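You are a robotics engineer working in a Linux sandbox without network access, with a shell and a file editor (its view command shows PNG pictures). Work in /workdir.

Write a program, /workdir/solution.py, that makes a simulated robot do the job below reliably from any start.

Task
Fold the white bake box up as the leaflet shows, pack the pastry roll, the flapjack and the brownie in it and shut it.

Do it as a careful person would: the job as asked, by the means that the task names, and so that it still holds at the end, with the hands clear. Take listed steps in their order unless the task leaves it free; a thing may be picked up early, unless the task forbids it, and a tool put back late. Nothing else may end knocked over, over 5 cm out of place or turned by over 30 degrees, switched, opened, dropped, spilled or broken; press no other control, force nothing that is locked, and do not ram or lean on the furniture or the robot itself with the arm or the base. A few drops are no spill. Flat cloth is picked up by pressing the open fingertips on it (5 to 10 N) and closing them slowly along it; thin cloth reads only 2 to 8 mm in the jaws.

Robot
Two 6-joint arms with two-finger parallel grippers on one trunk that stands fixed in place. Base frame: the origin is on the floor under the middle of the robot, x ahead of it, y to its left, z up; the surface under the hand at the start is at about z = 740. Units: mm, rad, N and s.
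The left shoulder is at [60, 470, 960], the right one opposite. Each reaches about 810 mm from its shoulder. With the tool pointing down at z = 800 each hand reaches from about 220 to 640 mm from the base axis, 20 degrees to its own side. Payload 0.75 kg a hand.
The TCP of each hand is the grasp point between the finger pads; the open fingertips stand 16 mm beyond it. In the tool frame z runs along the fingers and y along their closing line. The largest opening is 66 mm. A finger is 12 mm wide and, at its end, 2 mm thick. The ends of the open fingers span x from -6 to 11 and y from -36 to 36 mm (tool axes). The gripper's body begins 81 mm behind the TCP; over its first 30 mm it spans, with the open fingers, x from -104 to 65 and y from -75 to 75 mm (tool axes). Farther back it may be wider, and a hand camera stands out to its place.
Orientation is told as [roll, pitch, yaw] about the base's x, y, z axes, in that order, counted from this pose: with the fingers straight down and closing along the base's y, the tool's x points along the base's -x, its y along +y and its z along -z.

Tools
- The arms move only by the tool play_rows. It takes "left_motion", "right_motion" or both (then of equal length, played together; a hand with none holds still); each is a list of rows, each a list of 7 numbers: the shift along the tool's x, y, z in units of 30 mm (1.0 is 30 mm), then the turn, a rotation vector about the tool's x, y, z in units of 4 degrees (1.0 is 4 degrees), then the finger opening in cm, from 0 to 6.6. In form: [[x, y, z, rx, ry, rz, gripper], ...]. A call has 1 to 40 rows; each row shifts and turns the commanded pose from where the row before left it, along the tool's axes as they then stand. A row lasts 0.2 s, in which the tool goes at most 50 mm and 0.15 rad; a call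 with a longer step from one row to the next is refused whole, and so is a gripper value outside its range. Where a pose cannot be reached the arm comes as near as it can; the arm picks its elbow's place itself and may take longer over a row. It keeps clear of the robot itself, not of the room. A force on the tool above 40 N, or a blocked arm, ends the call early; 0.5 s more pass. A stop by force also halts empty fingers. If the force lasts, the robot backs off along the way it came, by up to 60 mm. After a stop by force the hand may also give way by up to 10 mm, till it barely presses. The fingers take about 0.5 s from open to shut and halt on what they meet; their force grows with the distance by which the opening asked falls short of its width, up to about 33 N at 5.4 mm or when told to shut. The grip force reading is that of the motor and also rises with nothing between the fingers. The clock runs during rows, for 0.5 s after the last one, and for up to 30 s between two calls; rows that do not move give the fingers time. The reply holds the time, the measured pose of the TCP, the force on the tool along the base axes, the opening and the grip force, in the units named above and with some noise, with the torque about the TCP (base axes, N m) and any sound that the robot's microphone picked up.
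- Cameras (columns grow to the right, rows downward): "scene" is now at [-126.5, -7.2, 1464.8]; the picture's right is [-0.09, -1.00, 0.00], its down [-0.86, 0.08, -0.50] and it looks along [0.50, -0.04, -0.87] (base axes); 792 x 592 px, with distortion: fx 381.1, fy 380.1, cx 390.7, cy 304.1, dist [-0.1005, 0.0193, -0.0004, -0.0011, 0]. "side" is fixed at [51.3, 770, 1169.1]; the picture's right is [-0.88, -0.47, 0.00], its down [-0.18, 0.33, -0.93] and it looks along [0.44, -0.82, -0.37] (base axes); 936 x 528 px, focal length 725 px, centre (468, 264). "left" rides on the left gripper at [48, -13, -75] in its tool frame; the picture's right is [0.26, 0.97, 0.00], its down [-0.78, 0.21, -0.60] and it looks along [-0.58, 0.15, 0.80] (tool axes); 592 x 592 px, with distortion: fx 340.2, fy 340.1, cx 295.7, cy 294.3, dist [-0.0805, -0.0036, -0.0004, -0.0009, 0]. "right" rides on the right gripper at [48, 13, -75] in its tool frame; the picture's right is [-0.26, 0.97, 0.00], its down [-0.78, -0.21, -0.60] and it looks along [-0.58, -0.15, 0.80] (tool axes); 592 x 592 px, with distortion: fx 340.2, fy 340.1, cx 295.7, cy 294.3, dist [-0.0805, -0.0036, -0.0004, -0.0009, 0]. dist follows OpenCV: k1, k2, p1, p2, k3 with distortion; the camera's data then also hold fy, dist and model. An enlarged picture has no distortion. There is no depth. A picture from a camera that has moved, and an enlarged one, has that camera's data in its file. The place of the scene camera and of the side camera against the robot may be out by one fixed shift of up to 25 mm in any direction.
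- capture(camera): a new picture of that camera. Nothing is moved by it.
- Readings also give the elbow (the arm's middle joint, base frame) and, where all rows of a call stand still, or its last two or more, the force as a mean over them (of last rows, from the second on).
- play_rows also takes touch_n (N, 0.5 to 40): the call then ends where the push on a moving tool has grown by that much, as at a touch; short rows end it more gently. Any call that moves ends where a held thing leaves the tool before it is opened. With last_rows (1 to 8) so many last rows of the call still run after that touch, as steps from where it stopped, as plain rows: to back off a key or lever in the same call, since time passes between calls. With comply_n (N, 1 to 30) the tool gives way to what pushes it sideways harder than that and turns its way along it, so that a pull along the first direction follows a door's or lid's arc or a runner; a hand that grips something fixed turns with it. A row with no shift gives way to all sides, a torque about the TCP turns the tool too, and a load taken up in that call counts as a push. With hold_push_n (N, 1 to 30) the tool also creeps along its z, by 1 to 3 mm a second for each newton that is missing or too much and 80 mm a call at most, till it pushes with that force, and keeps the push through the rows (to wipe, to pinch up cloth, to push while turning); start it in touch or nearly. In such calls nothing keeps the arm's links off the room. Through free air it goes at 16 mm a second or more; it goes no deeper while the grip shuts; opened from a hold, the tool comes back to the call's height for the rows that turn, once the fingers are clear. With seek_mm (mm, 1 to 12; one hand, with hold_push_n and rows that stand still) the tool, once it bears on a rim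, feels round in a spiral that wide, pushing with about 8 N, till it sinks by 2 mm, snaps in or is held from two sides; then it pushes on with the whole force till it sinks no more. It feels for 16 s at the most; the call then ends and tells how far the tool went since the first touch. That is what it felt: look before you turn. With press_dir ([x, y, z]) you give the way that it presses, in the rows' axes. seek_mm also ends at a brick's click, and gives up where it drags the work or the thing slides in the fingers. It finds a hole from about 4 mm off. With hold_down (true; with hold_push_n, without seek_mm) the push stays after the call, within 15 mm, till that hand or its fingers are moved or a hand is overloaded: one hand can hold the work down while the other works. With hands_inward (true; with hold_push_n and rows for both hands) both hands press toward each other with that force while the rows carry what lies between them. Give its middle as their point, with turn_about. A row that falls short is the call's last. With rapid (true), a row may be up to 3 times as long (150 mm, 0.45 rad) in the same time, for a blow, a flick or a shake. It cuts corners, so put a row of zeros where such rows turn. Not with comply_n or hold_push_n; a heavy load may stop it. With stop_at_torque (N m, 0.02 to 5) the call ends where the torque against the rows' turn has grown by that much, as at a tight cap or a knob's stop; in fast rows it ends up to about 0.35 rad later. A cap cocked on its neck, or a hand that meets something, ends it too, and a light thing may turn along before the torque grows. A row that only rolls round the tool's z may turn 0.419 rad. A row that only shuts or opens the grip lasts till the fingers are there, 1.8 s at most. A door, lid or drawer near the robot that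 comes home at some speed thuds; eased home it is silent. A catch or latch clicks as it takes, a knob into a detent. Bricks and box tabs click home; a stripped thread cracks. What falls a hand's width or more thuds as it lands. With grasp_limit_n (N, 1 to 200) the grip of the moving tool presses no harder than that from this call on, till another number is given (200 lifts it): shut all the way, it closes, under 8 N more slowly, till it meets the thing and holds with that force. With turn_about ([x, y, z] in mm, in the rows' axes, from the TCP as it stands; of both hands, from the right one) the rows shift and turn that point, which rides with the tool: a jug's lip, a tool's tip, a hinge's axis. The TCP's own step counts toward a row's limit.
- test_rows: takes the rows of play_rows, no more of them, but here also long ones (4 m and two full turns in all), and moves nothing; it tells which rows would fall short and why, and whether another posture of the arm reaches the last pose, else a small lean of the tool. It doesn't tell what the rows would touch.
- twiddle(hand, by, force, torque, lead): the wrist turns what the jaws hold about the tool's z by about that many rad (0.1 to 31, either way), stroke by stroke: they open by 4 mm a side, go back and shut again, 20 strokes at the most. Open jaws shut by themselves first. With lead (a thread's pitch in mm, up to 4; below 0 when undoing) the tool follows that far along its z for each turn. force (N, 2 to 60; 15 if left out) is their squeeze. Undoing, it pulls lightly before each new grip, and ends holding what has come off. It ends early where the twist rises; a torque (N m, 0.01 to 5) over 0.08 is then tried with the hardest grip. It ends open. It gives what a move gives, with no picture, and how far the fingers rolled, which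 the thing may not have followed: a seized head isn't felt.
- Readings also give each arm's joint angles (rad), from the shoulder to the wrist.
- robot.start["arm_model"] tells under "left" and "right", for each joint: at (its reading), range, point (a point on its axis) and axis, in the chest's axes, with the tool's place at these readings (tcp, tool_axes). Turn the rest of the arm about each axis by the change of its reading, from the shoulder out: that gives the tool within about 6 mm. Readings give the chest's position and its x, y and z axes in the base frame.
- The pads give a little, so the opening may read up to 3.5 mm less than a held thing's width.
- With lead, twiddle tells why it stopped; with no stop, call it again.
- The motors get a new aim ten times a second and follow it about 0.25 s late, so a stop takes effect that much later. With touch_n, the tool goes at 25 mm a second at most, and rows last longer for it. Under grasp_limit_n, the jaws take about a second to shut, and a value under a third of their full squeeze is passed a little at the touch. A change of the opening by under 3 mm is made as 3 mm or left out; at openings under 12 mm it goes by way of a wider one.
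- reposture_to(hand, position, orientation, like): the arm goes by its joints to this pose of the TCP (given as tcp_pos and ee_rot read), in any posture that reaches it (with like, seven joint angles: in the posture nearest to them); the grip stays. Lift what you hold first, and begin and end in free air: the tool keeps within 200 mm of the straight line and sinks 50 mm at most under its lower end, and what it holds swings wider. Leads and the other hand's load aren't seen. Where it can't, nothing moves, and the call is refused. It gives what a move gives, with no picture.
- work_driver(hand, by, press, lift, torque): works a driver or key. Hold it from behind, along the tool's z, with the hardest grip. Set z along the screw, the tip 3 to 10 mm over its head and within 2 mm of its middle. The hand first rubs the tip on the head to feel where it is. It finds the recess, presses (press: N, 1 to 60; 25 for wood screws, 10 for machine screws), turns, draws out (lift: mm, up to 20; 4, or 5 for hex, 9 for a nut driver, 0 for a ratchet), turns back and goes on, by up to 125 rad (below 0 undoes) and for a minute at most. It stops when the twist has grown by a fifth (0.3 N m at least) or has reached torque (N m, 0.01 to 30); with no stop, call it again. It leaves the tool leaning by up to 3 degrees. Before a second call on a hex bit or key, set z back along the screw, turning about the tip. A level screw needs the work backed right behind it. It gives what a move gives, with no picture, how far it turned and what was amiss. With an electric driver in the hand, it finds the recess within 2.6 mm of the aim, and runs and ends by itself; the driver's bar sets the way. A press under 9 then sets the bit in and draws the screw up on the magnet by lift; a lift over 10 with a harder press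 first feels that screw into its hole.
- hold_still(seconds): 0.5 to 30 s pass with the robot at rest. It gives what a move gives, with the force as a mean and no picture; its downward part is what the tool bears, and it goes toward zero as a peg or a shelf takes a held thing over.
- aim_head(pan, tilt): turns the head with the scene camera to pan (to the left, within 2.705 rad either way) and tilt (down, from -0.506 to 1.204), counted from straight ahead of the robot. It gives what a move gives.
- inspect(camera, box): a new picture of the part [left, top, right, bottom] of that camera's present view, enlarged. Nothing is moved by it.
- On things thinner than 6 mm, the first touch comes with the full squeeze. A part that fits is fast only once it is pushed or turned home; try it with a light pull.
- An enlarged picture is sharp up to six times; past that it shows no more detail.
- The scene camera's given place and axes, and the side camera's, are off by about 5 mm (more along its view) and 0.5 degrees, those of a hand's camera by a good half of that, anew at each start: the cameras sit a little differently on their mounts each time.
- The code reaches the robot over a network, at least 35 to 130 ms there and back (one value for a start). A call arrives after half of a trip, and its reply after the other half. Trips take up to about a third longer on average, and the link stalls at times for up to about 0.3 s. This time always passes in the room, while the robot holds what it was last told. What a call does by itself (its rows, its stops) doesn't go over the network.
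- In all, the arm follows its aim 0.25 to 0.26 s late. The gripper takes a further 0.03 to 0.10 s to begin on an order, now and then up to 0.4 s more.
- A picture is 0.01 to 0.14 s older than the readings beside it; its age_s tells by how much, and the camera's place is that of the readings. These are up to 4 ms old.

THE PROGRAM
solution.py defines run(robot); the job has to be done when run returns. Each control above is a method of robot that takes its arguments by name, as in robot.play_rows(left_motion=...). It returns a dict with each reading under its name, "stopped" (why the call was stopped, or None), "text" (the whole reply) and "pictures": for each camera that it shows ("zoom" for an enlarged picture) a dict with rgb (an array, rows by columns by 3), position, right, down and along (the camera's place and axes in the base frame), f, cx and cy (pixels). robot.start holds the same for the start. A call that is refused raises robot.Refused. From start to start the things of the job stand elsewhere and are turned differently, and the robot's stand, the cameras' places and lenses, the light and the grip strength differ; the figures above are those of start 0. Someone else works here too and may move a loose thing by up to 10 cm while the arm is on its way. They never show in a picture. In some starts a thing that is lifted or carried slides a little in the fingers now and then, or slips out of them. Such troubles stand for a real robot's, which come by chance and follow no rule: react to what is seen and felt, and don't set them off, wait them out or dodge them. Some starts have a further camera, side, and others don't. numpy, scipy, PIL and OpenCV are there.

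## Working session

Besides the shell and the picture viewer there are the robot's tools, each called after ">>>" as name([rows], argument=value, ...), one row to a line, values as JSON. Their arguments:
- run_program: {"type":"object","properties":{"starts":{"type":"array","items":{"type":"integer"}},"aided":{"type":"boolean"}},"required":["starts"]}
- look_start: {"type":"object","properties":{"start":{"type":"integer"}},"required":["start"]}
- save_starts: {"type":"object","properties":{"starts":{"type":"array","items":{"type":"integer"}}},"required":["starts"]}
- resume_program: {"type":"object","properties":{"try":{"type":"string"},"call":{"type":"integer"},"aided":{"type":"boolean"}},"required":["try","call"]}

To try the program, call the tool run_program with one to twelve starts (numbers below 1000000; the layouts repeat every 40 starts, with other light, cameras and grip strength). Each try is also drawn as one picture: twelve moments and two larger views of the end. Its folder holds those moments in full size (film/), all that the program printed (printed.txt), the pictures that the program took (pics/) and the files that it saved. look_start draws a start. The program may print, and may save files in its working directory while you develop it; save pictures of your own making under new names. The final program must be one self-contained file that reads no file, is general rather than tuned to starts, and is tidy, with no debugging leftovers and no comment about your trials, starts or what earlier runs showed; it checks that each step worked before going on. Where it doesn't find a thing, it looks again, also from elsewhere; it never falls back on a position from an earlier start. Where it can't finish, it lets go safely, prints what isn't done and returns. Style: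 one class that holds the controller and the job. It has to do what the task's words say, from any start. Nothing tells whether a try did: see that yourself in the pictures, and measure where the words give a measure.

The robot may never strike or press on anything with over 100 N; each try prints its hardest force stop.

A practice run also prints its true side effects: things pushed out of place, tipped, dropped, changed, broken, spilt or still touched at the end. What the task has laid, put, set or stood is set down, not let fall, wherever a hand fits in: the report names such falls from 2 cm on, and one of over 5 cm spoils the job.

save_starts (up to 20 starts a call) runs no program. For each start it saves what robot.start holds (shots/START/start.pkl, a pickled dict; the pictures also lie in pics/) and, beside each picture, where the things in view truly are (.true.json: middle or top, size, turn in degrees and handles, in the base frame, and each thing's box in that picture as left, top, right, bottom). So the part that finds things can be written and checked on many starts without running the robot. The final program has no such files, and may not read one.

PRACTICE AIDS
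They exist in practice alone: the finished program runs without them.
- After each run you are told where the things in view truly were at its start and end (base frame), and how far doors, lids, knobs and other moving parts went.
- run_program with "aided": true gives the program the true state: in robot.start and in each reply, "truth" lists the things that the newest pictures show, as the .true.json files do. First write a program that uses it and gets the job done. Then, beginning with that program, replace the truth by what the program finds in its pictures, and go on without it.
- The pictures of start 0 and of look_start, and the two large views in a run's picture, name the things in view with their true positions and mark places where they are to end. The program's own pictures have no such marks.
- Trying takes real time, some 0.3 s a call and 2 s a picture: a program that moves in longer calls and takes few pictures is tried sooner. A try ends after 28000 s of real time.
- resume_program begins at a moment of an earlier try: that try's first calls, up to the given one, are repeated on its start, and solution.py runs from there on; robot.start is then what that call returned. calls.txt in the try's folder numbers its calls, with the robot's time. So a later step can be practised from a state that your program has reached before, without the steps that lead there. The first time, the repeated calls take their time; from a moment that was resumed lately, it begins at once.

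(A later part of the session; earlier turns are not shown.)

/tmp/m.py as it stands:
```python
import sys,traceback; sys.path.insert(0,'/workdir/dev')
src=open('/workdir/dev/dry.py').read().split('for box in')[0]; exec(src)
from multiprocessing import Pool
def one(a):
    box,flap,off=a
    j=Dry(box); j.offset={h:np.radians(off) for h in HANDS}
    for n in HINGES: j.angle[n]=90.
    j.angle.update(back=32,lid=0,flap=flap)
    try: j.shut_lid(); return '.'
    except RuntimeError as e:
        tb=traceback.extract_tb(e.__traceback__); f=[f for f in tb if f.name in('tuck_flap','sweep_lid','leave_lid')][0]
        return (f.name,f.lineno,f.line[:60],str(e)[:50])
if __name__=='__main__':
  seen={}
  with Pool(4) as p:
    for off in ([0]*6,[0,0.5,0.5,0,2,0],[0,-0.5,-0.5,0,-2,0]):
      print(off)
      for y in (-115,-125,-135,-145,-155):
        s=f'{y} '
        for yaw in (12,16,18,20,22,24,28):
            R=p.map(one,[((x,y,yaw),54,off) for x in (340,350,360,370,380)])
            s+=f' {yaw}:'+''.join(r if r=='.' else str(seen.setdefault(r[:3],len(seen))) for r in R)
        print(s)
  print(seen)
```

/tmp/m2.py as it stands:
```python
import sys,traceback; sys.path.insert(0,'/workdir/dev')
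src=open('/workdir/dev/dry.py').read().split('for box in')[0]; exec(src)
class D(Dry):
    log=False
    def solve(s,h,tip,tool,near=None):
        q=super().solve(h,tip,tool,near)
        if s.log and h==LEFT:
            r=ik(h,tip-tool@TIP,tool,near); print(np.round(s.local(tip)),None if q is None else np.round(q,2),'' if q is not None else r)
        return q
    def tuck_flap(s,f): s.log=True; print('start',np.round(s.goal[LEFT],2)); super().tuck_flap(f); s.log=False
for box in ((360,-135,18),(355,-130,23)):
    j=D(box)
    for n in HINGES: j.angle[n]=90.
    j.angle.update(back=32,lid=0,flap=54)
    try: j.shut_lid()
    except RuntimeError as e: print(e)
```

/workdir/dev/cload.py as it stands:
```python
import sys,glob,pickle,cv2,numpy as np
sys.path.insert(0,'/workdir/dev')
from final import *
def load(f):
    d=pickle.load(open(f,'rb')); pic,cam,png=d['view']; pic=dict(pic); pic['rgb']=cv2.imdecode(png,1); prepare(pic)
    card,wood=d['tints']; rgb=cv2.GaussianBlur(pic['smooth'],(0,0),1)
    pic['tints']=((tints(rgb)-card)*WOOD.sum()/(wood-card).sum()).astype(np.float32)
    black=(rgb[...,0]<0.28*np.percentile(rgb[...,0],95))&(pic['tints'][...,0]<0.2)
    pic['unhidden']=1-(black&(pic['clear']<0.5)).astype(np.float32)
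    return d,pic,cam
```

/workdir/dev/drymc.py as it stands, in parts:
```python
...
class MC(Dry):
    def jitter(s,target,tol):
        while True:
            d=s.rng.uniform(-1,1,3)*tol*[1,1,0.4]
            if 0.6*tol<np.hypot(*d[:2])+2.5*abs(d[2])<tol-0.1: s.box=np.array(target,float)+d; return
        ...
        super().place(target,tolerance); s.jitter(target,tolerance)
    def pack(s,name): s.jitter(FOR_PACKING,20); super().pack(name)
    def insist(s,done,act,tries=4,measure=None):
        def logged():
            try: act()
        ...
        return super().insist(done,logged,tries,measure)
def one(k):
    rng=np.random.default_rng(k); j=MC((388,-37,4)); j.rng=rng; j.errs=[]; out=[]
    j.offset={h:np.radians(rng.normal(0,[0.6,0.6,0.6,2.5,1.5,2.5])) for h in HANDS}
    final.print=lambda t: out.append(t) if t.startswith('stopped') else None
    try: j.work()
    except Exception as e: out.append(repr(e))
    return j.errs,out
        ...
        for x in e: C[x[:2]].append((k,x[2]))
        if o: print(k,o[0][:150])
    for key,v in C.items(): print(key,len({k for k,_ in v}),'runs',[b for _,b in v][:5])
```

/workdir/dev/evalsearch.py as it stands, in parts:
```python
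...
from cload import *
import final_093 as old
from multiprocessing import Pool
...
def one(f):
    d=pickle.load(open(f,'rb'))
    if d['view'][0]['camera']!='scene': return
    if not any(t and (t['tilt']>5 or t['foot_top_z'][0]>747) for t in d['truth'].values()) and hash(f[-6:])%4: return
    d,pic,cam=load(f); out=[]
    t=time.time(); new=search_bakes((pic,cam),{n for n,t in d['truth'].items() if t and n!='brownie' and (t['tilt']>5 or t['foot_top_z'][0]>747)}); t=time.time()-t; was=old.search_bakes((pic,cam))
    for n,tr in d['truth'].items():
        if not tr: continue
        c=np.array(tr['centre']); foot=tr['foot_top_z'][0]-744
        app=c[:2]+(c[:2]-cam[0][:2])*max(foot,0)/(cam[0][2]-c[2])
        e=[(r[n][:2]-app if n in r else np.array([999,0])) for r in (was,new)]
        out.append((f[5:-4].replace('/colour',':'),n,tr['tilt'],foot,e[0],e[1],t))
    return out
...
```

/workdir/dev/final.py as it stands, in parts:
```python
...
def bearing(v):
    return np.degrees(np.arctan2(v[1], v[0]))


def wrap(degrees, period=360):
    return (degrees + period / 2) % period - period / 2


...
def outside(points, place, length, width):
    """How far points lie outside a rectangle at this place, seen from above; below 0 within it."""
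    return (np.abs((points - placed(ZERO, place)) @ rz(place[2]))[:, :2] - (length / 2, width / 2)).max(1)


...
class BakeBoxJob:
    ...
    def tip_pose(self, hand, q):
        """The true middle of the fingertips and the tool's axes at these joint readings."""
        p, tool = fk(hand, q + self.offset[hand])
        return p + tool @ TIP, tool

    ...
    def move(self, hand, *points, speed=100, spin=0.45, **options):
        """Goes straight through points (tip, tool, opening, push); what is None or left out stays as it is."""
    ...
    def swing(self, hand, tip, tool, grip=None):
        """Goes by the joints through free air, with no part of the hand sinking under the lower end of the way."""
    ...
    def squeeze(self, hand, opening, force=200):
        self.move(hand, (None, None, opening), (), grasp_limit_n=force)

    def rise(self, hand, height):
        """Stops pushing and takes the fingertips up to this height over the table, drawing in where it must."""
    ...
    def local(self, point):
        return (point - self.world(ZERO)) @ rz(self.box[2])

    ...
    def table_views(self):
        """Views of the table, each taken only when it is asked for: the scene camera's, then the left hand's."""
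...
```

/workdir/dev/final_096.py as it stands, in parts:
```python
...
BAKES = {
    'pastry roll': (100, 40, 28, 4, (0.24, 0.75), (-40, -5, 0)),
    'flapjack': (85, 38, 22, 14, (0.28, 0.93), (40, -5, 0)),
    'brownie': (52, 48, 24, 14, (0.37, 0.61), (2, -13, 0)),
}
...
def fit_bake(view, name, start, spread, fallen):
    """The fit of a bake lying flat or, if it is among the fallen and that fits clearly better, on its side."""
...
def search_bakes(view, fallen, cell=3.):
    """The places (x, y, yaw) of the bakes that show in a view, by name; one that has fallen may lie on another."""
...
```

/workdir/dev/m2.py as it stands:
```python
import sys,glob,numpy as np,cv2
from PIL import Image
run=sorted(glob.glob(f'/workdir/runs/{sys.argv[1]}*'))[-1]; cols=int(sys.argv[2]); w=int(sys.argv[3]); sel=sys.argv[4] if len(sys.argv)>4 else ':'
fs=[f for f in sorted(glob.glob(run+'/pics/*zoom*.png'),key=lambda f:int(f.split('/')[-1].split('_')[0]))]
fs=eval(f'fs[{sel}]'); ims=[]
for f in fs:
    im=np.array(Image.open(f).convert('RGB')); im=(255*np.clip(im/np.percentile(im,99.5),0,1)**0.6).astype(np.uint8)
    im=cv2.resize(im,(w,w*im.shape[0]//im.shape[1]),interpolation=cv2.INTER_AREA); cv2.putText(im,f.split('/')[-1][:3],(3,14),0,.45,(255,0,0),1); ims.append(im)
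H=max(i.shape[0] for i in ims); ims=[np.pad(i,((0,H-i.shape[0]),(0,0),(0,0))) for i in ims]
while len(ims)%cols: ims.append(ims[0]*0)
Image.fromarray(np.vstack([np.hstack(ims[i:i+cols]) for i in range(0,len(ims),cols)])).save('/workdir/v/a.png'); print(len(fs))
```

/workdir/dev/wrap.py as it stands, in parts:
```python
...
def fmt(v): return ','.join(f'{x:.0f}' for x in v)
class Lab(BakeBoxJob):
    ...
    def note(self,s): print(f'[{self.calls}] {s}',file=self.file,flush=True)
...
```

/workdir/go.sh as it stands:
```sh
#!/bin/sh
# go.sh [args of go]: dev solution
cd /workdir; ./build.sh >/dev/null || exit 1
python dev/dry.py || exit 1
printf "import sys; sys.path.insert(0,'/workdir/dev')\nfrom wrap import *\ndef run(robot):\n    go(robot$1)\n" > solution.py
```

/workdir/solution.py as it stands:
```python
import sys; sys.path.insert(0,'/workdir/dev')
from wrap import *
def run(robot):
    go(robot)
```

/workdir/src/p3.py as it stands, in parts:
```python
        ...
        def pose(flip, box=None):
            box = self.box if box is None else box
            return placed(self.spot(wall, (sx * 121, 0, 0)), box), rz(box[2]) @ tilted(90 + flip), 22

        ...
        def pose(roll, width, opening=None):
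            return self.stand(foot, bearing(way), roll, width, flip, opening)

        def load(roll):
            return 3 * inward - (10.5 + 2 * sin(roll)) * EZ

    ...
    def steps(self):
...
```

```bash
cd /workdir && cat > /tmp/e.py <<'E'
import sys; sys.path.insert(0,'dev'); from sub import sub
sub('p3',"""        self.move(LEFT, (self.aim(LEFT) + 30 * ahead,), (tip + 70 * ahead + 10 * EZ, tool, grip), (tip,))
""","""        stop, aside = self.aim(LEFT), rz(5 - self.box[2]) @ self.tip_pose(LEFT, self.goal[LEFT])[1]
        self.move(LEFT, (stop + 30 * ahead, aside), (tip + 70 * ahead + 10 * EZ, tool, grip), (tip,))
""")
E
python /tmp/e.py && ./go.sh "" && sed -i 's/for yaw in (12,16,18,20,22,24,28)/for yaw in (10,15,20,22,24,26,28,30)/' /tmp/m.py && python /tmp/m.py; python /tmp/m2.py | awk 'NR<24 || (NR>54 && NR<80)'
```

```text
dry (388, -37, 4) 642 calls
dry (444, -196, -156) 671 calls
[0, 0, 0, 0, 0, 0]
-115  10:..... 15:..... 20:..... 22:0.... 24:000.. 26:00000 28:00000 30:00000
-125  10:..... 15:..... 20:..... 22:0.... 24:000.. 26:00000 28:00000 30:00000
-135  10:..... 15:..... 20:..... 22:0.... 24:000.. 26:0000. 28:00000 30:00000
-145  10:..... 15:..... 20:..... 22:..... 24:00... 26:0000. 28:00000 30:00000
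-155  10:....1 15:..... 20:..... 22:..... 24:00... 26:000.. 28:0000. 30:00000
[0, 0.5, 0.5, 0, 2, 0]
-115  10:..... 15:..... 20:..... 22:0.... 24:000.. 26:00000 28:00000 30:00000
-125  10:..... 15:..... 20:..... 22:0.... 24:000.. 26:00000 28:00000 30:00000
-135  10:..... 15:..... 20:..... 22:0.... 24:000.. 26:0000. 28:00000 30:00000
-145  10:..... 15:..... 20:..... 22:..... 24:00... 26:00000 28:00000 30:00000
-155  10:....1 15:..... 20:..... 22:..... 24:00... 26:00000 28:00000 30:00000
[0, -0.5, -0.5, 0, -2, 0]
-115  10:..... 15:..... 20:..... 22:0.... 24:000.. 26:00000 28:00000 30:00000
-125  10:..... 15:..... 20:..... 22:0.... 24:000.. 26:00000 28:00000 30:00000
-135  10:..... 15:..... 20:..... 22:0.... 24:00... 26:0000. 28:0000. 30:00000
-145  10:..... 15:..... 20:..... 22:..... 24:00... 26:00.0. 28:00000 30:00000
-155  10:..... 15:..... 20:..... 22:..... 24:.0... 26:00... 28:00000 30:00000
{('tuck_flap', 1789, 'self.move(LEFT, (stop + 30 * ahead, aside), (tip + 70 * ahea'): 0, ('tuck_flap', 1791, 'self.move(LEFT, *[astride(lid, *step) for step in np.linspac'): 1}
start [ 1.03  0.71  1.69  2.03  0.18 -2.19]
[-0. 87. 40.] [ 1.    0.7   1.72  1.9   0.26 -2.13] 
[-0. 97. 40.] [ 0.97  0.68  1.74  1.79  0.33 -2.11] 
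[ -0. 107.  40.] [ 0.94  0.68  1.76  1.71  0.4  -2.1 ] 
[ -0. 108.  45.] [ 0.95  0.65  1.77  1.68  0.36 -1.99] 
[ -0. 109.  51.] [ 0.96  0.63  1.78  1.64  0.33 -1.85] 
[ -0. 110.  56.] [ 0.97  0.61  1.78  1.58  0.3  -1.7 ] 
[ -0. 111.  61.] [ 0.98  0.59  1.78  1.48  0.27 -1.51] 
[ -0. 112.  67.] [ 0.99  0.58  1.78  1.34  0.25 -1.28] 
[ -0. 113.  72.] [ 1.    0.56  1.78  1.17  0.23 -1.02] 
[ -0. 114.  77.] [ 1.01  0.54  1.77  0.97  0.23 -0.73] 
[ -0. 115.  82.] [ 1.02  0.53  1.76  0.77  0.24 -0.44] 
[ -0. 116.  88.] [ 1.02  0.52  1.75  0.59  0.26 -0.18] 
[ -0. 117.  93.] [1.03 0.51 1.73 0.44 0.29 0.05] 
[ -0. 118.  98.] [1.04 0.5  1.72 0.33 0.33 0.24] 
[ -0. 119. 104.] [1.04 0.49 1.7  0.25 0.37 0.41] 
[ -0. 120. 109.] [1.04 0.48 1.68 0.2  0.42 0.55] 
[ -0. 121. 114.] [1.05 0.48 1.65 0.16 0.47 0.67] 
[ -0. 122. 120.] [1.05 0.47 1.63 0.13 0.52 0.78] 
[ -0. 123. 125.] [1.05 0.47 1.6  0.11 0.58 0.88] 
[ -0. 124. 130.] [1.05 0.47 1.57 0.1  0.63 0.97] 
[ -0. 125. 136.] [1.05 0.47 1.55 0.1  0.68 1.06] 
[ -0. 126. 141.] [1.05 0.47 1.52 0.1  0.74 1.14] 
[  0.  74. 103.] [1.03 0.59 1.6  0.57 0.28 0.85] 
[  0.  79. 108.] [1.03 0.56 1.62 0.58 0.28 0.84] 
start [ 1.07  0.69  1.75  2.58  0.19 -2.65]
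[ 0. 85. 40.] [ 1.04  0.68  1.78  2.3   0.25 -2.45] 
[-0. 92. 40.] [ 1.01  0.67  1.79  2.1   0.31 -2.33] 
[ -0. 100.  40.] [ 0.98  0.67  1.8   1.94  0.38 -2.26] 
[  0. 107.  40.] [ 0.95  0.67  1.81  1.82  0.44 -2.21] 
[  0. 108.  45.] [ 0.96  0.65  1.82  1.82  0.4  -2.13] 
[  0. 109.  50.] [ 0.97  0.62  1.83  1.82  0.37 -2.03] 
[  0. 110.  55.] [ 0.98  0.6   1.84  1.8   0.33 -1.92] 
[ -0. 111.  60.] [ 0.99  0.58  1.84  1.75  0.29 -1.78] 
[ -0. 112.  65.] [ 1.01  0.56  1.84  1.68  0.25 -1.61] 
[ -0. 113.  70.] [ 1.02  0.55  1.84  1.56  0.22 -1.4 ] 
[ -0. 114.  75.] [ 1.03  0.53  1.84  1.37  0.19 -1.12] 
[  0. 115.  81.] [ 1.04  0.51  1.83  1.13  0.18 -0.79] 
[  0. 116.  86.] [ 1.05  0.5   1.82  0.85  0.18 -0.42] 
[  0. 117.  91.] [ 1.06  0.49  1.81  0.59  0.2  -0.08] 
[  0. 118.  96.] [1.06 0.47 1.79 0.4  0.23 0.2 ] 
[ -0. 119. 101.] [1.07 0.46 1.77 0.26 0.27 0.42] 
[ -0. 120. 106.] [1.08 0.46 1.75 0.17 0.32 0.6 ] 
[ -0. 121. 111.] [1.08 0.45 1.73 0.11 0.37 0.74] 
[ -0. 121. 116.] [1.08 0.44 1.71 0.07 0.42 0.86] 
[ -0. 122. 121.] [1.09 0.44 1.68 0.05 0.48 0.97] 
[ -0. 123. 126.] [1.09 0.44 1.66 0.03 0.54 1.06] 
[  0. 124. 131.] [1.09 0.44 1.63 0.03 0.59 1.15] 
```

```bash
cd /workdir && cat > /tmp/e.py <<'E'
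import sys; sys.path.insert(0,'dev'); from sub import sub
sub('p3',"""        stop, aside = self.aim(LEFT), rz(5 - self.box[2]) @ self.tip_pose(LEFT, self.goal[LEFT])[1]
        self.move(LEFT, (stop + 30 * ahead, aside), (tip + 70 * ahead + 10 * EZ, tool, grip), (tip,))
""","""        self.move(LEFT, (self.aim(LEFT) + 30 * ahead,), (tip + 70 * ahead + 10 * EZ, tool, grip), (tip,))
""")
sub('p3',"stop, tool, _ = self.pose((0, 77, 40), -90, 48, 90)","stop, tool, _ = self.pose((0, 77, 40), -90, 48, min(90, 102 - self.box[2]))")
sub('p3',"""        A lid that is creased already is pushed close to its hinge, or its wings would come down on the ears.
""","""        A lid that is creased already is pushed close to its hinge, or its wings would come down on the ears. The left
        hand leans a little aside, so as to stay on one side of its wrist's singular line.
""")
E
python /tmp/e.py && ./go.sh "" && python /tmp/m.py; python /tmp/m2.py | awk 'NR<16 || (NR>52 && NR<72)'
```

```text
dry (388, -37, 4) 642 calls
dry (444, -196, -156) 671 calls
[0, 0, 0, 0, 0, 0]
-115  10:..... 15:..... 20:..... 22:..... 24:..... 26:..... 28:..... 30:.....
-125  10:..... 15:..... 20:..... 22:..... 24:..... 26:..... 28:..... 30:.....
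-135  10:..... 15:..... 20:..... 22:..... 24:..... 26:..... 28:..... 30:.....
-145  10:..... 15:..... 20:..... 22:..... 24:..... 26:..... 28:..... 30:.....
-155  10:....0 15:..... 20:..... 22:..... 24:..... 26:..... 28:..... 30:.....
[0, 0.5, 0.5, 0, 2, 0]
-115  10:..... 15:..... 20:..... 22:..... 24:..... 26:..... 28:..... 30:.....
-125  10:..... 15:..... 20:..... 22:..... 24:..... 26:..... 28:..... 30:.....
-135  10:..... 15:..... 20:..... 22:..... 24:..... 26:..... 28:..... 30:.....
-145  10:..... 15:..... 20:..... 22:..... 24:..... 26:..... 28:..... 30:.....
-155  10:....0 15:..... 20:..... 22:..... 24:..... 26:..... 28:..... 30:.....
[0, -0.5, -0.5, 0, -2, 0]
-115  10:..... 15:..... 20:..... 22:..... 24:..... 26:..... 28:..... 30:.....
-125  10:..... 15:..... 20:..... 22:..... 24:..... 26:..... 28:..... 30:.....
-135  10:..... 15:..... 20:..... 22:..... 24:..... 26:..... 28:..... 30:.....
-145  10:..... 15:..... 20:..... 22:..... 24:..... 26:..... 28:..... 30:.....
-155  10:..... 15:..... 20:..... 22:..... 24:..... 26:..... 28:..... 30:.....
{('tuck_flap', 1791, 'self.move(LEFT, *[astride(lid, *step) for step in np.linspac'): 0}
start [ 1.    0.72  1.66  1.74  0.27 -1.89]
[-0. 92. 40.] [ 0.99  0.69  1.73  1.86  0.29 -2.02] 
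[ -0. 107.  40.] [ 0.98  0.66  1.8   1.96  0.3  -2.14] 
[ -0. 108.  46.] [ 0.99  0.64  1.8   1.9   0.26 -1.98] 
[ -0. 109.  52.] [ 1.    0.61  1.8   1.79  0.22 -1.78] 
[ -0. 111.  59.] [ 1.01  0.59  1.8   1.62  0.19 -1.51] 
[ -0. 112.  65.] [ 1.02  0.57  1.79  1.35  0.16 -1.15] 
[ -0. 113.  71.] [ 1.03  0.56  1.78  1.02  0.16 -0.73] 
[ -0. 114.  77.] [ 1.03  0.54  1.77  0.7   0.18 -0.32] 
[ -0. 115.  83.] [ 1.04  0.53  1.76  0.47  0.21 -0.  ] 
[ -0. 116.  90.] [1.05 0.51 1.74 0.31 0.26 0.24] 
[ -0. 118.  96.] [1.05 0.5  1.72 0.22 0.31 0.42] 
[ -0. 119. 102.] [1.05 0.49 1.69 0.16 0.37 0.57] 
[ -0. 120. 108.] [1.06 0.49 1.67 0.12 0.43 0.69] 
[ -0. 121. 114.] [1.06 0.48 1.64 0.1  0.49 0.8 ] 
[ 0. 92. 40.] [ 1.01  0.67  1.77  1.96  0.28 -2.03] 
[  0. 107.  40.] [ 1.    0.64  1.84  2.07  0.3  -2.14] 
[ -0. 108.  46.] [ 1.02  0.62  1.85  2.03  0.26 -2.01] 
[  0. 109.  52.] [ 1.03  0.59  1.85  1.95  0.21 -1.84] 
[  0. 111.  59.] [ 1.04  0.57  1.84  1.81  0.17 -1.6 ] 
[  0. 112.  65.] [ 1.04  0.56  1.83  1.53  0.16 -1.24] 
[  0. 113.  71.] [ 1.04  0.54  1.82  1.09  0.16 -0.71] 
[ -0. 114.  77.] [ 1.06  0.52  1.8   0.67  0.16 -0.19] 
[  0. 115.  83.] [1.07 0.5  1.8  0.39 0.17 0.18] 
[ -0. 116.  90.] [1.08 0.49 1.78 0.21 0.22 0.45] 
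[ -0. 118.  96.] [1.09 0.48 1.76 0.11 0.27 0.63] 
[ -0. 119. 102.] [1.09 0.47 1.74 0.06 0.33 0.77] 
[ -0. 120. 108.] [1.09 0.46 1.72 0.03 0.39 0.89] 
[  0. 121. 114.] [1.09 0.45 1.69 0.01 0.45 0.99] 
[ -0. 122. 121.] [1.09 0.45 1.66 0.   0.51 1.08] 
[ -0. 124. 127.] [1.09 0.45 1.63 0.01 0.57 1.16] 
[ -0. 125. 133.] [1.09 0.44 1.6  0.01 0.64 1.24] 
[ -0. 126. 139.] [1.09 0.44 1.57 0.02 0.7  1.31] 
[ -0. 127. 145.] [1.09 0.44 1.54 0.03 0.76 1.39] 
```

```bash
cd /workdir && cat >> dev/drymc.py <<'E'
E
python - <<'E'
s=open('/workdir/dev/drymc.py').read()
s=s.replace("def one(k):\n    rng=np.random.default_rng(k); j=MC((388,-37,4)); j.rng=rng; j.errs=[]; out=[]\n",
'''import glob,json
def layout(k):
    tr={}
    for f in glob.glob(f'/workdir/shots/{k}/pics/*.true.json'):
        d=json.load(open(f)); d=d if isinstance(d,list) else d.get('things',d)
        for t in d: tr[t['name']]=t
    b=tr['white bake box']; back=np.array(tr['white bake box back wall']['pivot'][:2]); front=np.array(tr['white bake box front wall']['pivot'][:2])
    return np.r_[(back+front)/2,wrap(bearing(front-back)-90)],{n:np.array([*tr[n]['centre'][:2],tr[n]['yaw']],float) for n in BAKES}
def one(k):
    rng=np.random.default_rng(k); box,bakes=layout(k%40); j=MC(box); j.rng=rng; j.errs=[]; out=[]; j.bakes=bakes
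    at=rng.integers(2,19); steps=j.steps(); a=rng.uniform(0,360); d=np.r_[rng.uniform(40,100)*np.array([cos(a),sin(a)]),rng.uniform(-15,15)]
    def push(): j.box=j.box+d; j.pushed=True; out.append(f'(step {at} {np.round(j.box)})')
    j.pushed=False; j.steps=lambda:steps[:at]+[('push',push)]+steps[at:]
''').replace("    def pack(s,name): s.jitter(FOR_PACKING,20); super().pack(name)","    def pack(s,name):\n        if not s.pushed: s.jitter(FOR_PACKING,20)\n        super().pack(name)").replace("if o: print(k,o[0][:150])","if len(o)>1: print(k,*[x[:110] for x in o])")
open('/workdir/dev/drymc.py','w').write(s)
E
time timeout 560 python dev/drymc.py 200
```

```text
multiprocessing.pool.RemoteTraceback: 
"""
Traceback (most recent call last):
  File "/workdir/dev/drymc.py", line 31, in one
    rng=np.random.default_rng(k); box,bakes=layout(k%40); j=MC(box); j.rng=rng; j.errs=[]; out=[]; j.bakes=bakes
                                            ~~~~~~^^^^^^
  File "/workdir/dev/drymc.py", line 28, in layout
    b=tr['white bake box']; back=np.array(tr['white bake box back wall']['pivot'][:2]); front=np.array(tr['white bake box front wall']['pivot'][:2])
                                                                                                       ~~^^^^^^^^^^^^^^^^^^^^^^^^^^^^^
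KeyError: 'white bake box front wall'
"""

The above exception was the direct cause of the following exception:

Traceback (most recent call last):
  File "/workdir/dev/drymc.py", line 41, in <module>
    with Pool(4) as p: R=p.map(one,range(int(sys.argv[1])))
                         ~~~~~^^^^^^^^^^^^^^^^^^^^^^^^^^^^^
KeyError: 'white bake box front wall'

real	3m41.317s
user	7m12.077s
sys	0m0.163s
```

```bash
cd /workdir && python - <<'E'
s=open('/workdir/dev/drymc.py').read()
old=s[s.index("    b=tr['white bake box'];"):s.index("def one(k)")]
new='''    b=tr['white bake box']; A=[(0,0)]; B=[b['centre'][:2]]
    for n,v in {'right side':(-91.5,0),'left side':(91.5,0),'front wall':(0,74),'back wall':(0,-74)}.items():
        if 'white bake box '+n in tr: A.append(v); B.append(tr['white bake box '+n]['pivot'][:2])
    A=np.array(A,float);B=np.array(B,float); a=A-A.mean(0); bb=B-B.mean(0)
    yaw=np.degrees(np.arctan2((a[:,0]*bb[:,1]-a[:,1]*bb[:,0]).sum(),(a*bb).sum()))
    return np.r_[b['centre'][:2],yaw],{n:np.array([*tr[n]['centre'][:2],tr[n]['yaw']],float) for n in BAKES}
'''
open('/workdir/dev/drymc.py','w').write(s.replace(old,new))
s=open('/workdir/dev/evalsearch.py').read()
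s=s.replace("import final_093 as old","import final_096 as old").replace("t=time.time(); new=search_bakes((pic,cam),{n for n,t in d['truth'].items() if t and n!='brownie' and (t['tilt']>5 or t['foot_top_z'][0]>747)}); t=time.time()-t; was=old.search_bakes((pic,cam))","F={n for n,t in d['truth'].items() if t and (t['tilt']>5 or t['foot_top_z'][0]>747)}; t=time.time(); new=search_bakes((pic,cam),F,{}); t=time.time()-t; was=old.search_bakes((pic,cam),F)")
open('/workdir/dev/evalsearch.py','w').write(s)
E
cat > /tmp/l.py <<'E'
import sys; sys.argv=['x']; sys.path.insert(0,'/workdir/dev')
from drymc import *
print([np.round(layout(k)[0]).astype(int).tolist() for k in range(40)])
E
python /tmp/l.py; time python dev/evalsearch.py 096; sed -i "s/{'brownie'}))/{'brownie'},{}))/; s/^    if c==974:/    if 0:/" /tmp/a.py; cat > /tmp/a.py <<'E'
import sys; sys.path.insert(0,'/workdir/dev')
from cload import *
import final_096 as old
d,pic,cam=load(f'runs/096_start3/colour974.pkl'); print(search_bakes((pic,cam),{'brownie'},{'brownie':np.array([444,-36,0])}))
for f in sorted(glob.glob('runs/096*/colour*.pkl')):
    d=pickle.load(open(f,'rb'))
    t=d['truth']['brownie']
    if d['view'][0]['camera']=='left' and t:
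        d,pic,cam=load(f); p=d['bakes']['brownie']
        if np.linalg.norm(cam[0][:2]-p[:2])<110 and all(np.linalg.norm(cam[0][:2]-d['bakes'][n][:2])>150 for n in('flapjack','pastry roll')):
            a=fit_bake((pic,cam),'brownie',p,3,set()); b=old.fit_bake((pic,cam),'brownie',p,3,set())
            print(f[5:],t['tilt'],'new',np.round(a[0][:2]-t['centre'][:2],1),round(a[1],2),'old',np.round(b[0][:2]-t['centre'][:2],1),round(b[1],2))
E
python /tmp/a.py
```

```text
[[388, -37, 4], [410, -187, 3], [417, -145, 5], [444, -196, -156], [480, -137, 7], [401, -108, -20], [416, -116, 16], [437, -79, -27], [390, -115, -40], [421, -256, -23], [397, -114, -26], [404, -85, -2], [448, -120, 22], [437, -146, 19], [412, -156, -13], [395, -103, -5], [400, -53, 2], [505, -278, 13], [405, -265, -34], [395, -194, 1], [393, -145, -4], [461, -171, -3], [452, -207, 3], [437, -331, -34], [451, -47, -17], [492, -261, 27], [441, -85, -35], [490, -186, -5], [402, -119, 1], [396, -161, -23], [401, -303, -8], [430, -189, 8], [396, -249, -5], [392, -229, 13], [436, -118, 14], [464, -83, -7], [405, -119, -15], [444, -159, 10], [389, -33, -18], [423, -261, -27]]
flat pastry roll 39 old/new: median [1.5 1.5] >8: [3 3] >20: [1 1] missed [1 1] worse: []
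flat flapjack 50 old/new: median [1.6 1.6] >8: [5 5] >20: [5 5] missed [4 4] worse: []
flat brownie 45 old/new: median [1.4 1.4] >8: [3 1] >20: [0 0] missed [0 0] worse: [('096_start27:809', 0, 4)]
side brownie 5 old/new: median [4.1 2.7] >8: [1 0] >20: [0 0] missed [0 0] worse: []
other pastry roll 15 old/new: median [22.3 22.3] >8: [13 13] >20: [11 11] missed [0 0] worse: []
other flapjack 4 old/new: median [12.6 12.6] >8: [3 3] >20: [0 0] missed [0 0] worse: []
other brownie 4 old/new: median [0.8 1.2] >8: [0 0] >20: [0 0] missed [0 0] worse: []
time 1.2085838317871094
{'pastry roll': array([ 301.30110798, -155.12929451,  110.29343824]), 'flapjack': array([ 413.20041898, -125.48763124,  111.00173936]), 'brownie': array([479.21205413,  -5.77385857, 121.53604868])}
096_start0/colour1017.pkl 0 new [-1.3  0. ] 2.52 old [-1.4 -0.1] 2.39
096_start0/colour980.pkl 0 new [-2.8  0.5] 2.47 old [-2.5  0.3] 2.26
096_start1/colour1003.pkl 0 new [ 0.8 -4.8] 2.47 old [ 1.  -4.8] 2.43
096_start1/colour1039.pkl 5 new [ 3.7 -7.8] 2.2 old [ 4.7 -7.6] 2.39
096_start19/colour949.pkl 0 new [ 1.1 -0.7] 2.39 old [ 1.1 -1. ] 2.16
096_start3/colour955.pkl 0 new [-1.3 -7.2] 2.64 old [-0.8 -6.9] 2.64
096_start9/colour914.pkl 0 new [-3.5  4.9] 2.59 old [-3.3  5. ] 2.51
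real	0m29.767s
user	0m55.573s
sys	0m0.795s
```

```bash
cd /workdir && cat >> dev/drop.py <<'E'
class Beside(Watch):
    """Drops each bake once, next to the box; tries the hand's views; packs and shuts at an off-nominal station."""
    def raise_back(self):
        rng=np.random.default_rng(int(self.last['time']*10)); keep=final.FOR_PACKING
        final.FOR_PACKING=tuple(np.array(keep)+[(4,-9,0),(-3,2,6),(0,-3,6),(6,-6,-1)][rng.integers(4)])
        try: super().raise_back()
        finally: final.FOR_PACKING=keep
    def pack(self,name):
        if name=='flapjack':
            for k,v in enumerate(self.table_views()):
                if k>2:
                    f=search_bakes(v,self.fallen,self.bakes)
                    self.note(f'#### hand view {k} '+' '.join(f"{n[:2]} {fmt(f[n][:2]-self.bakes[n][:2])},{wrap(f[n][2]-self.bakes[n][2],90):.0f}" for n in f))
        super().pack(name)
    def set_down(self,name,tip,tool):
        let=self.__dict__.setdefault('let',set())
        if name in let: return super().set_down(name,tip,tool)
        let.add(name); rng=np.random.default_rng(int(self.last['time']*10)); want=rng.uniform(18,75)
        if name=='pastry roll' and rng.uniform()<0.4: return super().set_down(name,tip,tool)
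        self.carrying=name
        self.move(LEFT,(self.aim(LEFT)+40*EZ,),speed=50); self.rise(LEFT,82)
        end=self.solve(LEFT,tip+70*EZ,tool)
        for u in np.arange(0,1,0.01):
            p,t=self.tip_pose(LEFT,self.goal[LEFT]+u*(end-self.goal[LEFT])); p[2]=max(p[2],TABLE+82)
            if outside(p[None],self.box,183,148)[0]<want: break
        self.swing(LEFT,p,t)
        self.move(LEFT,(None,None,66),(),()); self.squeeze(LEFT,0,5)
        self.note(f'#### {name} let go {want:.0f} from the wall, box {fmt(self.local(p))}')
        raise RuntimeError(f'let go {name[:2]} {want:.0f}')
E
./go.sh "" && printf "import sys; sys.path.insert(0,'/workdir/dev')\nfrom drop import *\ndef run(robot):\n    go(robot,cls=Beside)\n" > solution.py && python -c "import solution" && (nohup python dev/drymc.py 240 > /tmp/mc.txt 2>&1 &)
```

```text
dry (388, -37, 4) 642 calls
dry (444, -196, -156) 671 calls
```

>>> run_program(starts=[22,12,3,17,30,5,14,20,27,35,8,38], aided=true)

```text
start 22: the program ran to its end; ended at 3237 s after 1365 calls; force stops 0; side effects: none; picture: runs/097_start22/film.png
truly, at the start (base frame, mm): white bake box middle [452.0, -207.0, 741.0], turned -177.0 degrees; pastry roll middle [402.0, 203.0, 758.0], turned 13.0 degrees; white bake box inside top [452.0, -209.0, 743.0], turned -177.0 degrees; flapjack middle [414.0, 129.0, 755.0], turned 4.0 degrees; brownie middle [426.0, 52.0, 756.0], turned 17.0 degrees; white bake box right front ear middle [330.0, -113.0, 741.0], turned to -0.0 degrees (shut 90.0, open 0.0); white bake box right side middle [335.0, -213.0, 741.0], turned to 0.0 degrees (shut 90.0, open 0.0); baking sheet middle [414.0, 129.0, 744.0], turned 9.0 degrees; white bake box front wall middle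 [446.0, -107.0, 741.0], turned to -0.0 degrees (shut 90.0, open 0.0); white bake box wall top middle [445.0, -78.0, 741.0], turned to -0.0 degrees (shut 90.0, open 0.0); white bake box inner wall middle [443.0, -50.0, 741.0], turned to -0.0 degrees (shut 90.0, open 0.0); white bake box right back ear middle [340.0, -312.0, 741.0], turned to 0.0 degrees (shut 90.0, open 0.0); white bake box back wall middle [457.0, -306.0, 741.0], turned to -0.0 degrees (shut 90.0, open 0.0); white bake box left front ear middle [563.0, -101.0, 741.0], turned to -0.0 degrees (shut 90.0, open 0.0); white bake box left side middle [569.0, -201.0, 741.0], turned to 0.0 degrees (shut 90.0, open 0.0); white bake box right lid wing middle [356.0, -410.0, 741.0], turned to 0.0 degrees (shut 90.0, open 0.0)
truly, at the end (base frame, mm): white bake box middle [363.0, -138.0, 741.0], turned -163.0 degrees; pastry roll middle [309.0, -163.0, 757.0], turned -69.0 degrees; white bake box inside top [364.0, -140.0, 743.0], turned -163.0 degrees; flapjack middle [419.0, -124.0, 762.0], turned -76.0 degrees; brownie middle [368.0, -150.0, 755.0], turned 17.0 degrees; orange t-shirt middle [584.0, 454.0, 775.0], its own corners (two of the hem, then the upper outer ends) [[644.0, 478.0, 741.0], [593.0, 431.0, 741.0], [478.0, 465.0, 741.0], [560.0, 493.0, 741.0]], the middle of its top edge [568.0, 475.0, 817.0], 17% lying open; white bake box right back ear middle [323.0, -225.0, 767.0], turned to 89.4 degrees (shut 90.0, open 0.0); white bake box back wall middle [385.0, -210.0, 767.0], turned to 87.5 degrees (shut 90.0, open 0.0); white bake box right lid wing middle [280.0, -168.0, 773.0], turned to 87.8 degrees (shut 90.0, open 0.0); baking sheet middle [413.0, 133.0, 744.0], turned 9.0 degrees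; white bake box right side middle [275.0, -165.0, 767.0], turned to 89.2 degrees (shut 90.0, open 0.0); white bake box left back ear middle [444.0, -188.0, 767.0], turned to 89.4 degrees (shut 90.0, open 0.0)
truly, parts that move: white bake box right front ear turns from 90 (shut) to 0 (open) degrees: -0 at the start, -9.2 to 139.4 on the way, 89.6 at the end; white bake box right side turns from 90 (shut) to 0 (open) degrees: 0 at the start, 0 to 140.6 on the way, 89.2 at the end; white bake box front wall turns from 90 (shut) to 0 (open) degrees: -0 at the start, -2 to 94.4 on the way, 89.4 at the end; white bake box wall top turns from 90 (shut) to 0 (open) degrees: -0 at the start, -0.5 to 97.7 on the way, 88.5 at the end; white bake box inner wall turns from 90 (shut) to 0 (open) degrees: -0 at the start, -0 to 109.7 on the way, 90.7 at the end; white bake box right back ear turns from 90 (shut) to 0 (open) degrees: 0 at the start, -9.4 to 152.8 on the way, 89.4 at the end; white bake box back wall turns from 90 (shut) to 0 (open) degrees: -0 at the start, -1.1 to 90.5 on the way, 87.5 at the end; white bake box left front ear turns from 90 (shut) to 0 (open) degrees: -0 at the start, -7.7 to 141.1 on the way, 89.6 at the end
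[847] trying again, as let go pa 66
[876] trying again, as stopped in row 4 (left hand): the held thing left the tool; the commanded pose is now the measured one
[911] trying again, as stopped in row 3 (left hand): the held thing left the tool; the commanded pose is now the measured one
[1131] trying again, as let go fl 56
[1234] trying again, as let go br 27
ended at step 19 call 1365 time 3236.7

start 12: the program ran to its end; ended at 2635 s after 1122 calls; force stops 1, the hardest at 40 N; side effects: none; picture: runs/097_start12/film.png
truly, at the start (base frame, mm): white bake box middle [448.0, -120.0, 741.0], turned -158.0 degrees; pastry roll middle [469.0, 172.0, 758.0], turned -98.0 degrees; white bake box inside top [449.0, -122.0, 743.0], turned -158.0 degrees; flapjack middle [396.0, 188.0, 755.0], turned -107.0 degrees; brownie middle [320.0, 205.0, 756.0], turned -94.0 degrees; baking sheet middle [396.0, 188.0, 744.0], turned -102.0 degrees; white bake box inner wall middle [389.0, 25.0, 741.0], turned to -0.0 degrees (shut 90.0, open 0.0); white bake box right front ear middle [302.0, -72.0, 741.0], turned to -0.0 degrees (shut 90.0, open 0.0); white bake box wall top middle [400.0, -1.0, 741.0], turned to -0.0 degrees (shut 90.0, open 0.0); white bake box right side middle [340.0, -164.0, 741.0], turned to 0.0 degrees (shut 90.0, open 0.0); white bake box front wall middle [411.0, -28.0, 741.0], turned to -0.0 degrees (shut 90.0, open 0.0); white bake box left front ear middle [519.0, 17.0, 741.0], turned to -0.0 degrees (shut 90.0, open 0.0); white bake box right back ear middle [378.0, -256.0, 741.0], turned to 0.0 degrees (shut 90.0, open 0.0); white bake box back wall middle [486.0, -213.0, 741.0], turned to -0.0 degrees (shut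 90.0, open 0.0); orange t-shirt middle [584.0, 504.0, 775.0], its own corners (two of the hem, then the upper outer ends) [[644.0, 528.0, 741.0], [593.0, 481.0, 741.0], [478.0, 515.0, 741.0], [560.0, 543.0, 741.0]], the middle of its top edge [568.0, 525.0, 817.0], 17% lying open; white bake box left side middle [557.0, -76.0, 741.0], turned to 0.0 degrees (shut 90.0, open 0.0)
truly, at the end (base frame, mm): white bake box middle [359.0, -137.0, 741.0], turned -163.0 degrees; pastry roll middle [304.0, -159.0, 757.0], turned -68.0 degrees; white bake box inside top [360.0, -139.0, 743.0], turned -163.0 degrees; flapjack middle [418.0, -126.0, 754.0], turned -76.0 degrees; brownie middle [369.0, -159.0, 755.0], turned -163.0 degrees; orange t-shirt middle [584.0, 504.0, 775.0], its own corners (two of the hem, then the upper outer ends) [[644.0, 528.0, 741.0], [593.0, 481.0, 741.0], [478.0, 515.0, 741.0], [560.0, 543.0, 741.0]], the middle of its top edge [568.0, 525.0, 817.0], 17% lying open; baking sheet middle [396.0, 188.0, 744.0], turned -102.0 degrees; white bake box right back ear middle [319.0, -223.0, 767.0], turned to 89.4 degrees (shut 90.0, open 0.0); white bake box back wall middle [381.0, -209.0, 767.0], turned to 87.5 degrees (shut 90.0, open 0.0); lens cloth middle [537.0, -826.0, 756.0], its own corners [[509.0, -752.0, 741.0], [517.0, -833.0, 741.0], [601.0, -942.0, 741.0], [479.0, -852.0, 741.0]], 24% lying open; white bake box right lid wing middle [278.0, -166.0, 773.0], turned to 92.0 degrees (shut 90.0, open 0.0); white bake box right side middle [271.0, -163.0, 767.0], turned to 89.6 degrees (shut 90.0, open 0.0); white bake box left back ear middle [440.0, -187.0, 767.0], turned to 89.4 degrees (shut 90.0, open 0.0)
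truly, parts that move: white bake box inner wall turns from 90 (shut) to 0 (open) degrees: -0 at the start, -0 to 108.3 on the way, 89.2 at the end; white bake box right front ear turns from 90 (shut) to 0 (open) degrees: -0 at the start, -4.1 to 145.5 on the way, 89.6 at the end; white bake box wall top turns from 90 (shut) to 0 (open) degrees: -0 at the start, -0.5 to 96.2 on the way, 90 at the end; white bake box right side turns from 90 (shut) to 0 (open) degrees: 0 at the start, 0 to 137.2 on the way, 89.6 at the end; white bake box front wall turns from 90 (shut) to 0 (open) degrees: -0 at the start, -0.7 to 99.9 on the way, 89.4 at the end; white bake box left front ear turns from 90 (shut) to 0 (open) degrees: -0 at the start, -3.7 to 140.2 on the way, 89.6 at the end; white bake box right back ear turns from 90 (shut) to 0 (open) degrees: 0 at the start, -3.8 to 152.3 on the way, 89.4 at the end; white bake box back wall turns from 90 (shut) to 0 (open) degrees: -0 at the start, -1 to 90.5 on the way, 87.5 at the end
[476] trying again, as stopped in row 3 (left hand): the force on the tool passed its limit at 40 N (the readings are from after the stop); the commanded pose is now the measured one
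[886] trying again, as let go fl 36
[990] trying again, as let go br 28
ended at step 19 call 1122 time 2635.1

start 3: the program ran to its end; ended at 2579 s after 1095 calls; force stops 0; side effects: none; picture: runs/097_start3/film.png
truly, at the start (base frame, mm): white bake box middle [444.0, -196.0, 741.0], turned 24.0 degrees; pastry roll middle [509.0, 335.0, 758.0], turned -6.0 degrees; white bake box inside top [443.0, -194.0, 743.0], turned 24.0 degrees; flapjack middle [496.0, 262.0, 755.0], turned -15.0 degrees; brownie middle [483.0, 185.0, 756.0], turned -2.0 degrees; white bake box left lid wing middle [267.0, -58.0, 741.0], turned to 0.0 degrees (shut 90.0, open 0.0); white bake box left back ear middle [297.0, -152.0, 741.0], turned to 0.0 degrees (shut 90.0, open 0.0); baking sheet middle [496.0, 262.0, 744.0], turned -10.0 degrees; white bake box lid middle [366.0, -18.0, 741.0], turned to 0.0 degrees (shut 90.0, open 0.0); white bake box lid flap middle [330.0, 64.0, 741.0], turned to 0.0 degrees (shut 90.0, open 0.0); white bake box back wall middle [404.0, -105.0, 741.0], turned to -0.0 degrees (shut 90.0, open 0.0); white bake box left side middle [336.0, -243.0, 741.0], turned to 0.0 degrees (shut 90.0, open 0.0); white bake box right lid wing middle [462.0, 27.0, 741.0], turned to 0.0 degrees (shut 90.0, open 0.0); white bake box right back ear middle [511.0, -58.0, 741.0], turned to 0.0 degrees (shut 90.0, open 0.0); white bake box left front ear middle [377.0, -335.0, 741.0], turned to -0.0 degrees (shut 90.0, open 0.0); white bake box right side middle [551.0, -149.0, 741.0], turned to 0.0 degrees (shut 90.0, open 0.0)
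truly, at the end (base frame, mm): white bake box middle [366.0, -133.0, 741.0], turned -162.0 degrees; pastry roll middle [310.0, -153.0, 757.0], turned -69.0 degrees; white bake box inside top [367.0, -134.0, 743.0], turned -162.0 degrees; flapjack middle [420.0, -119.0, 762.0], turned -78.0 degrees; brownie middle [369.0, -140.0, 755.0], turned 18.0 degrees; orange t-shirt middle [584.0, 554.0, 775.0], its own corners (two of the hem, then the upper outer ends) [[643.0, 579.0, 741.0], [593.0, 531.0, 741.0], [478.0, 565.0, 741.0], [559.0, 593.0, 741.0]], the middle of its top edge [568.0, 575.0, 817.0], 17% lying open; baking sheet middle [496.0, 262.0, 744.0], turned -10.0 degrees; lens cloth middle [537.0, -776.0, 756.0], its own corners [[509.0, -701.0, 741.0], [518.0, -782.0, 741.0], [602.0, -892.0, 741.0], [479.0, -802.0, 741.0]], 24% lying open; white bake box right back ear middle [329.0, -220.0, 767.0], turned to 89.4 degrees (shut 90.0, open 0.0); white bake box back wall middle [390.0, -204.0, 767.0], turned to 87.5 degrees (shut 90.0, open 0.0); white bake box right lid wing middle [285.0, -164.0, 774.0], turned to 88.9 degrees (shut 90.0, open 0.0); white bake box right side middle [279.0, -161.0, 767.0], turned to 89.2 degrees (shut 90.0, open 0.0)
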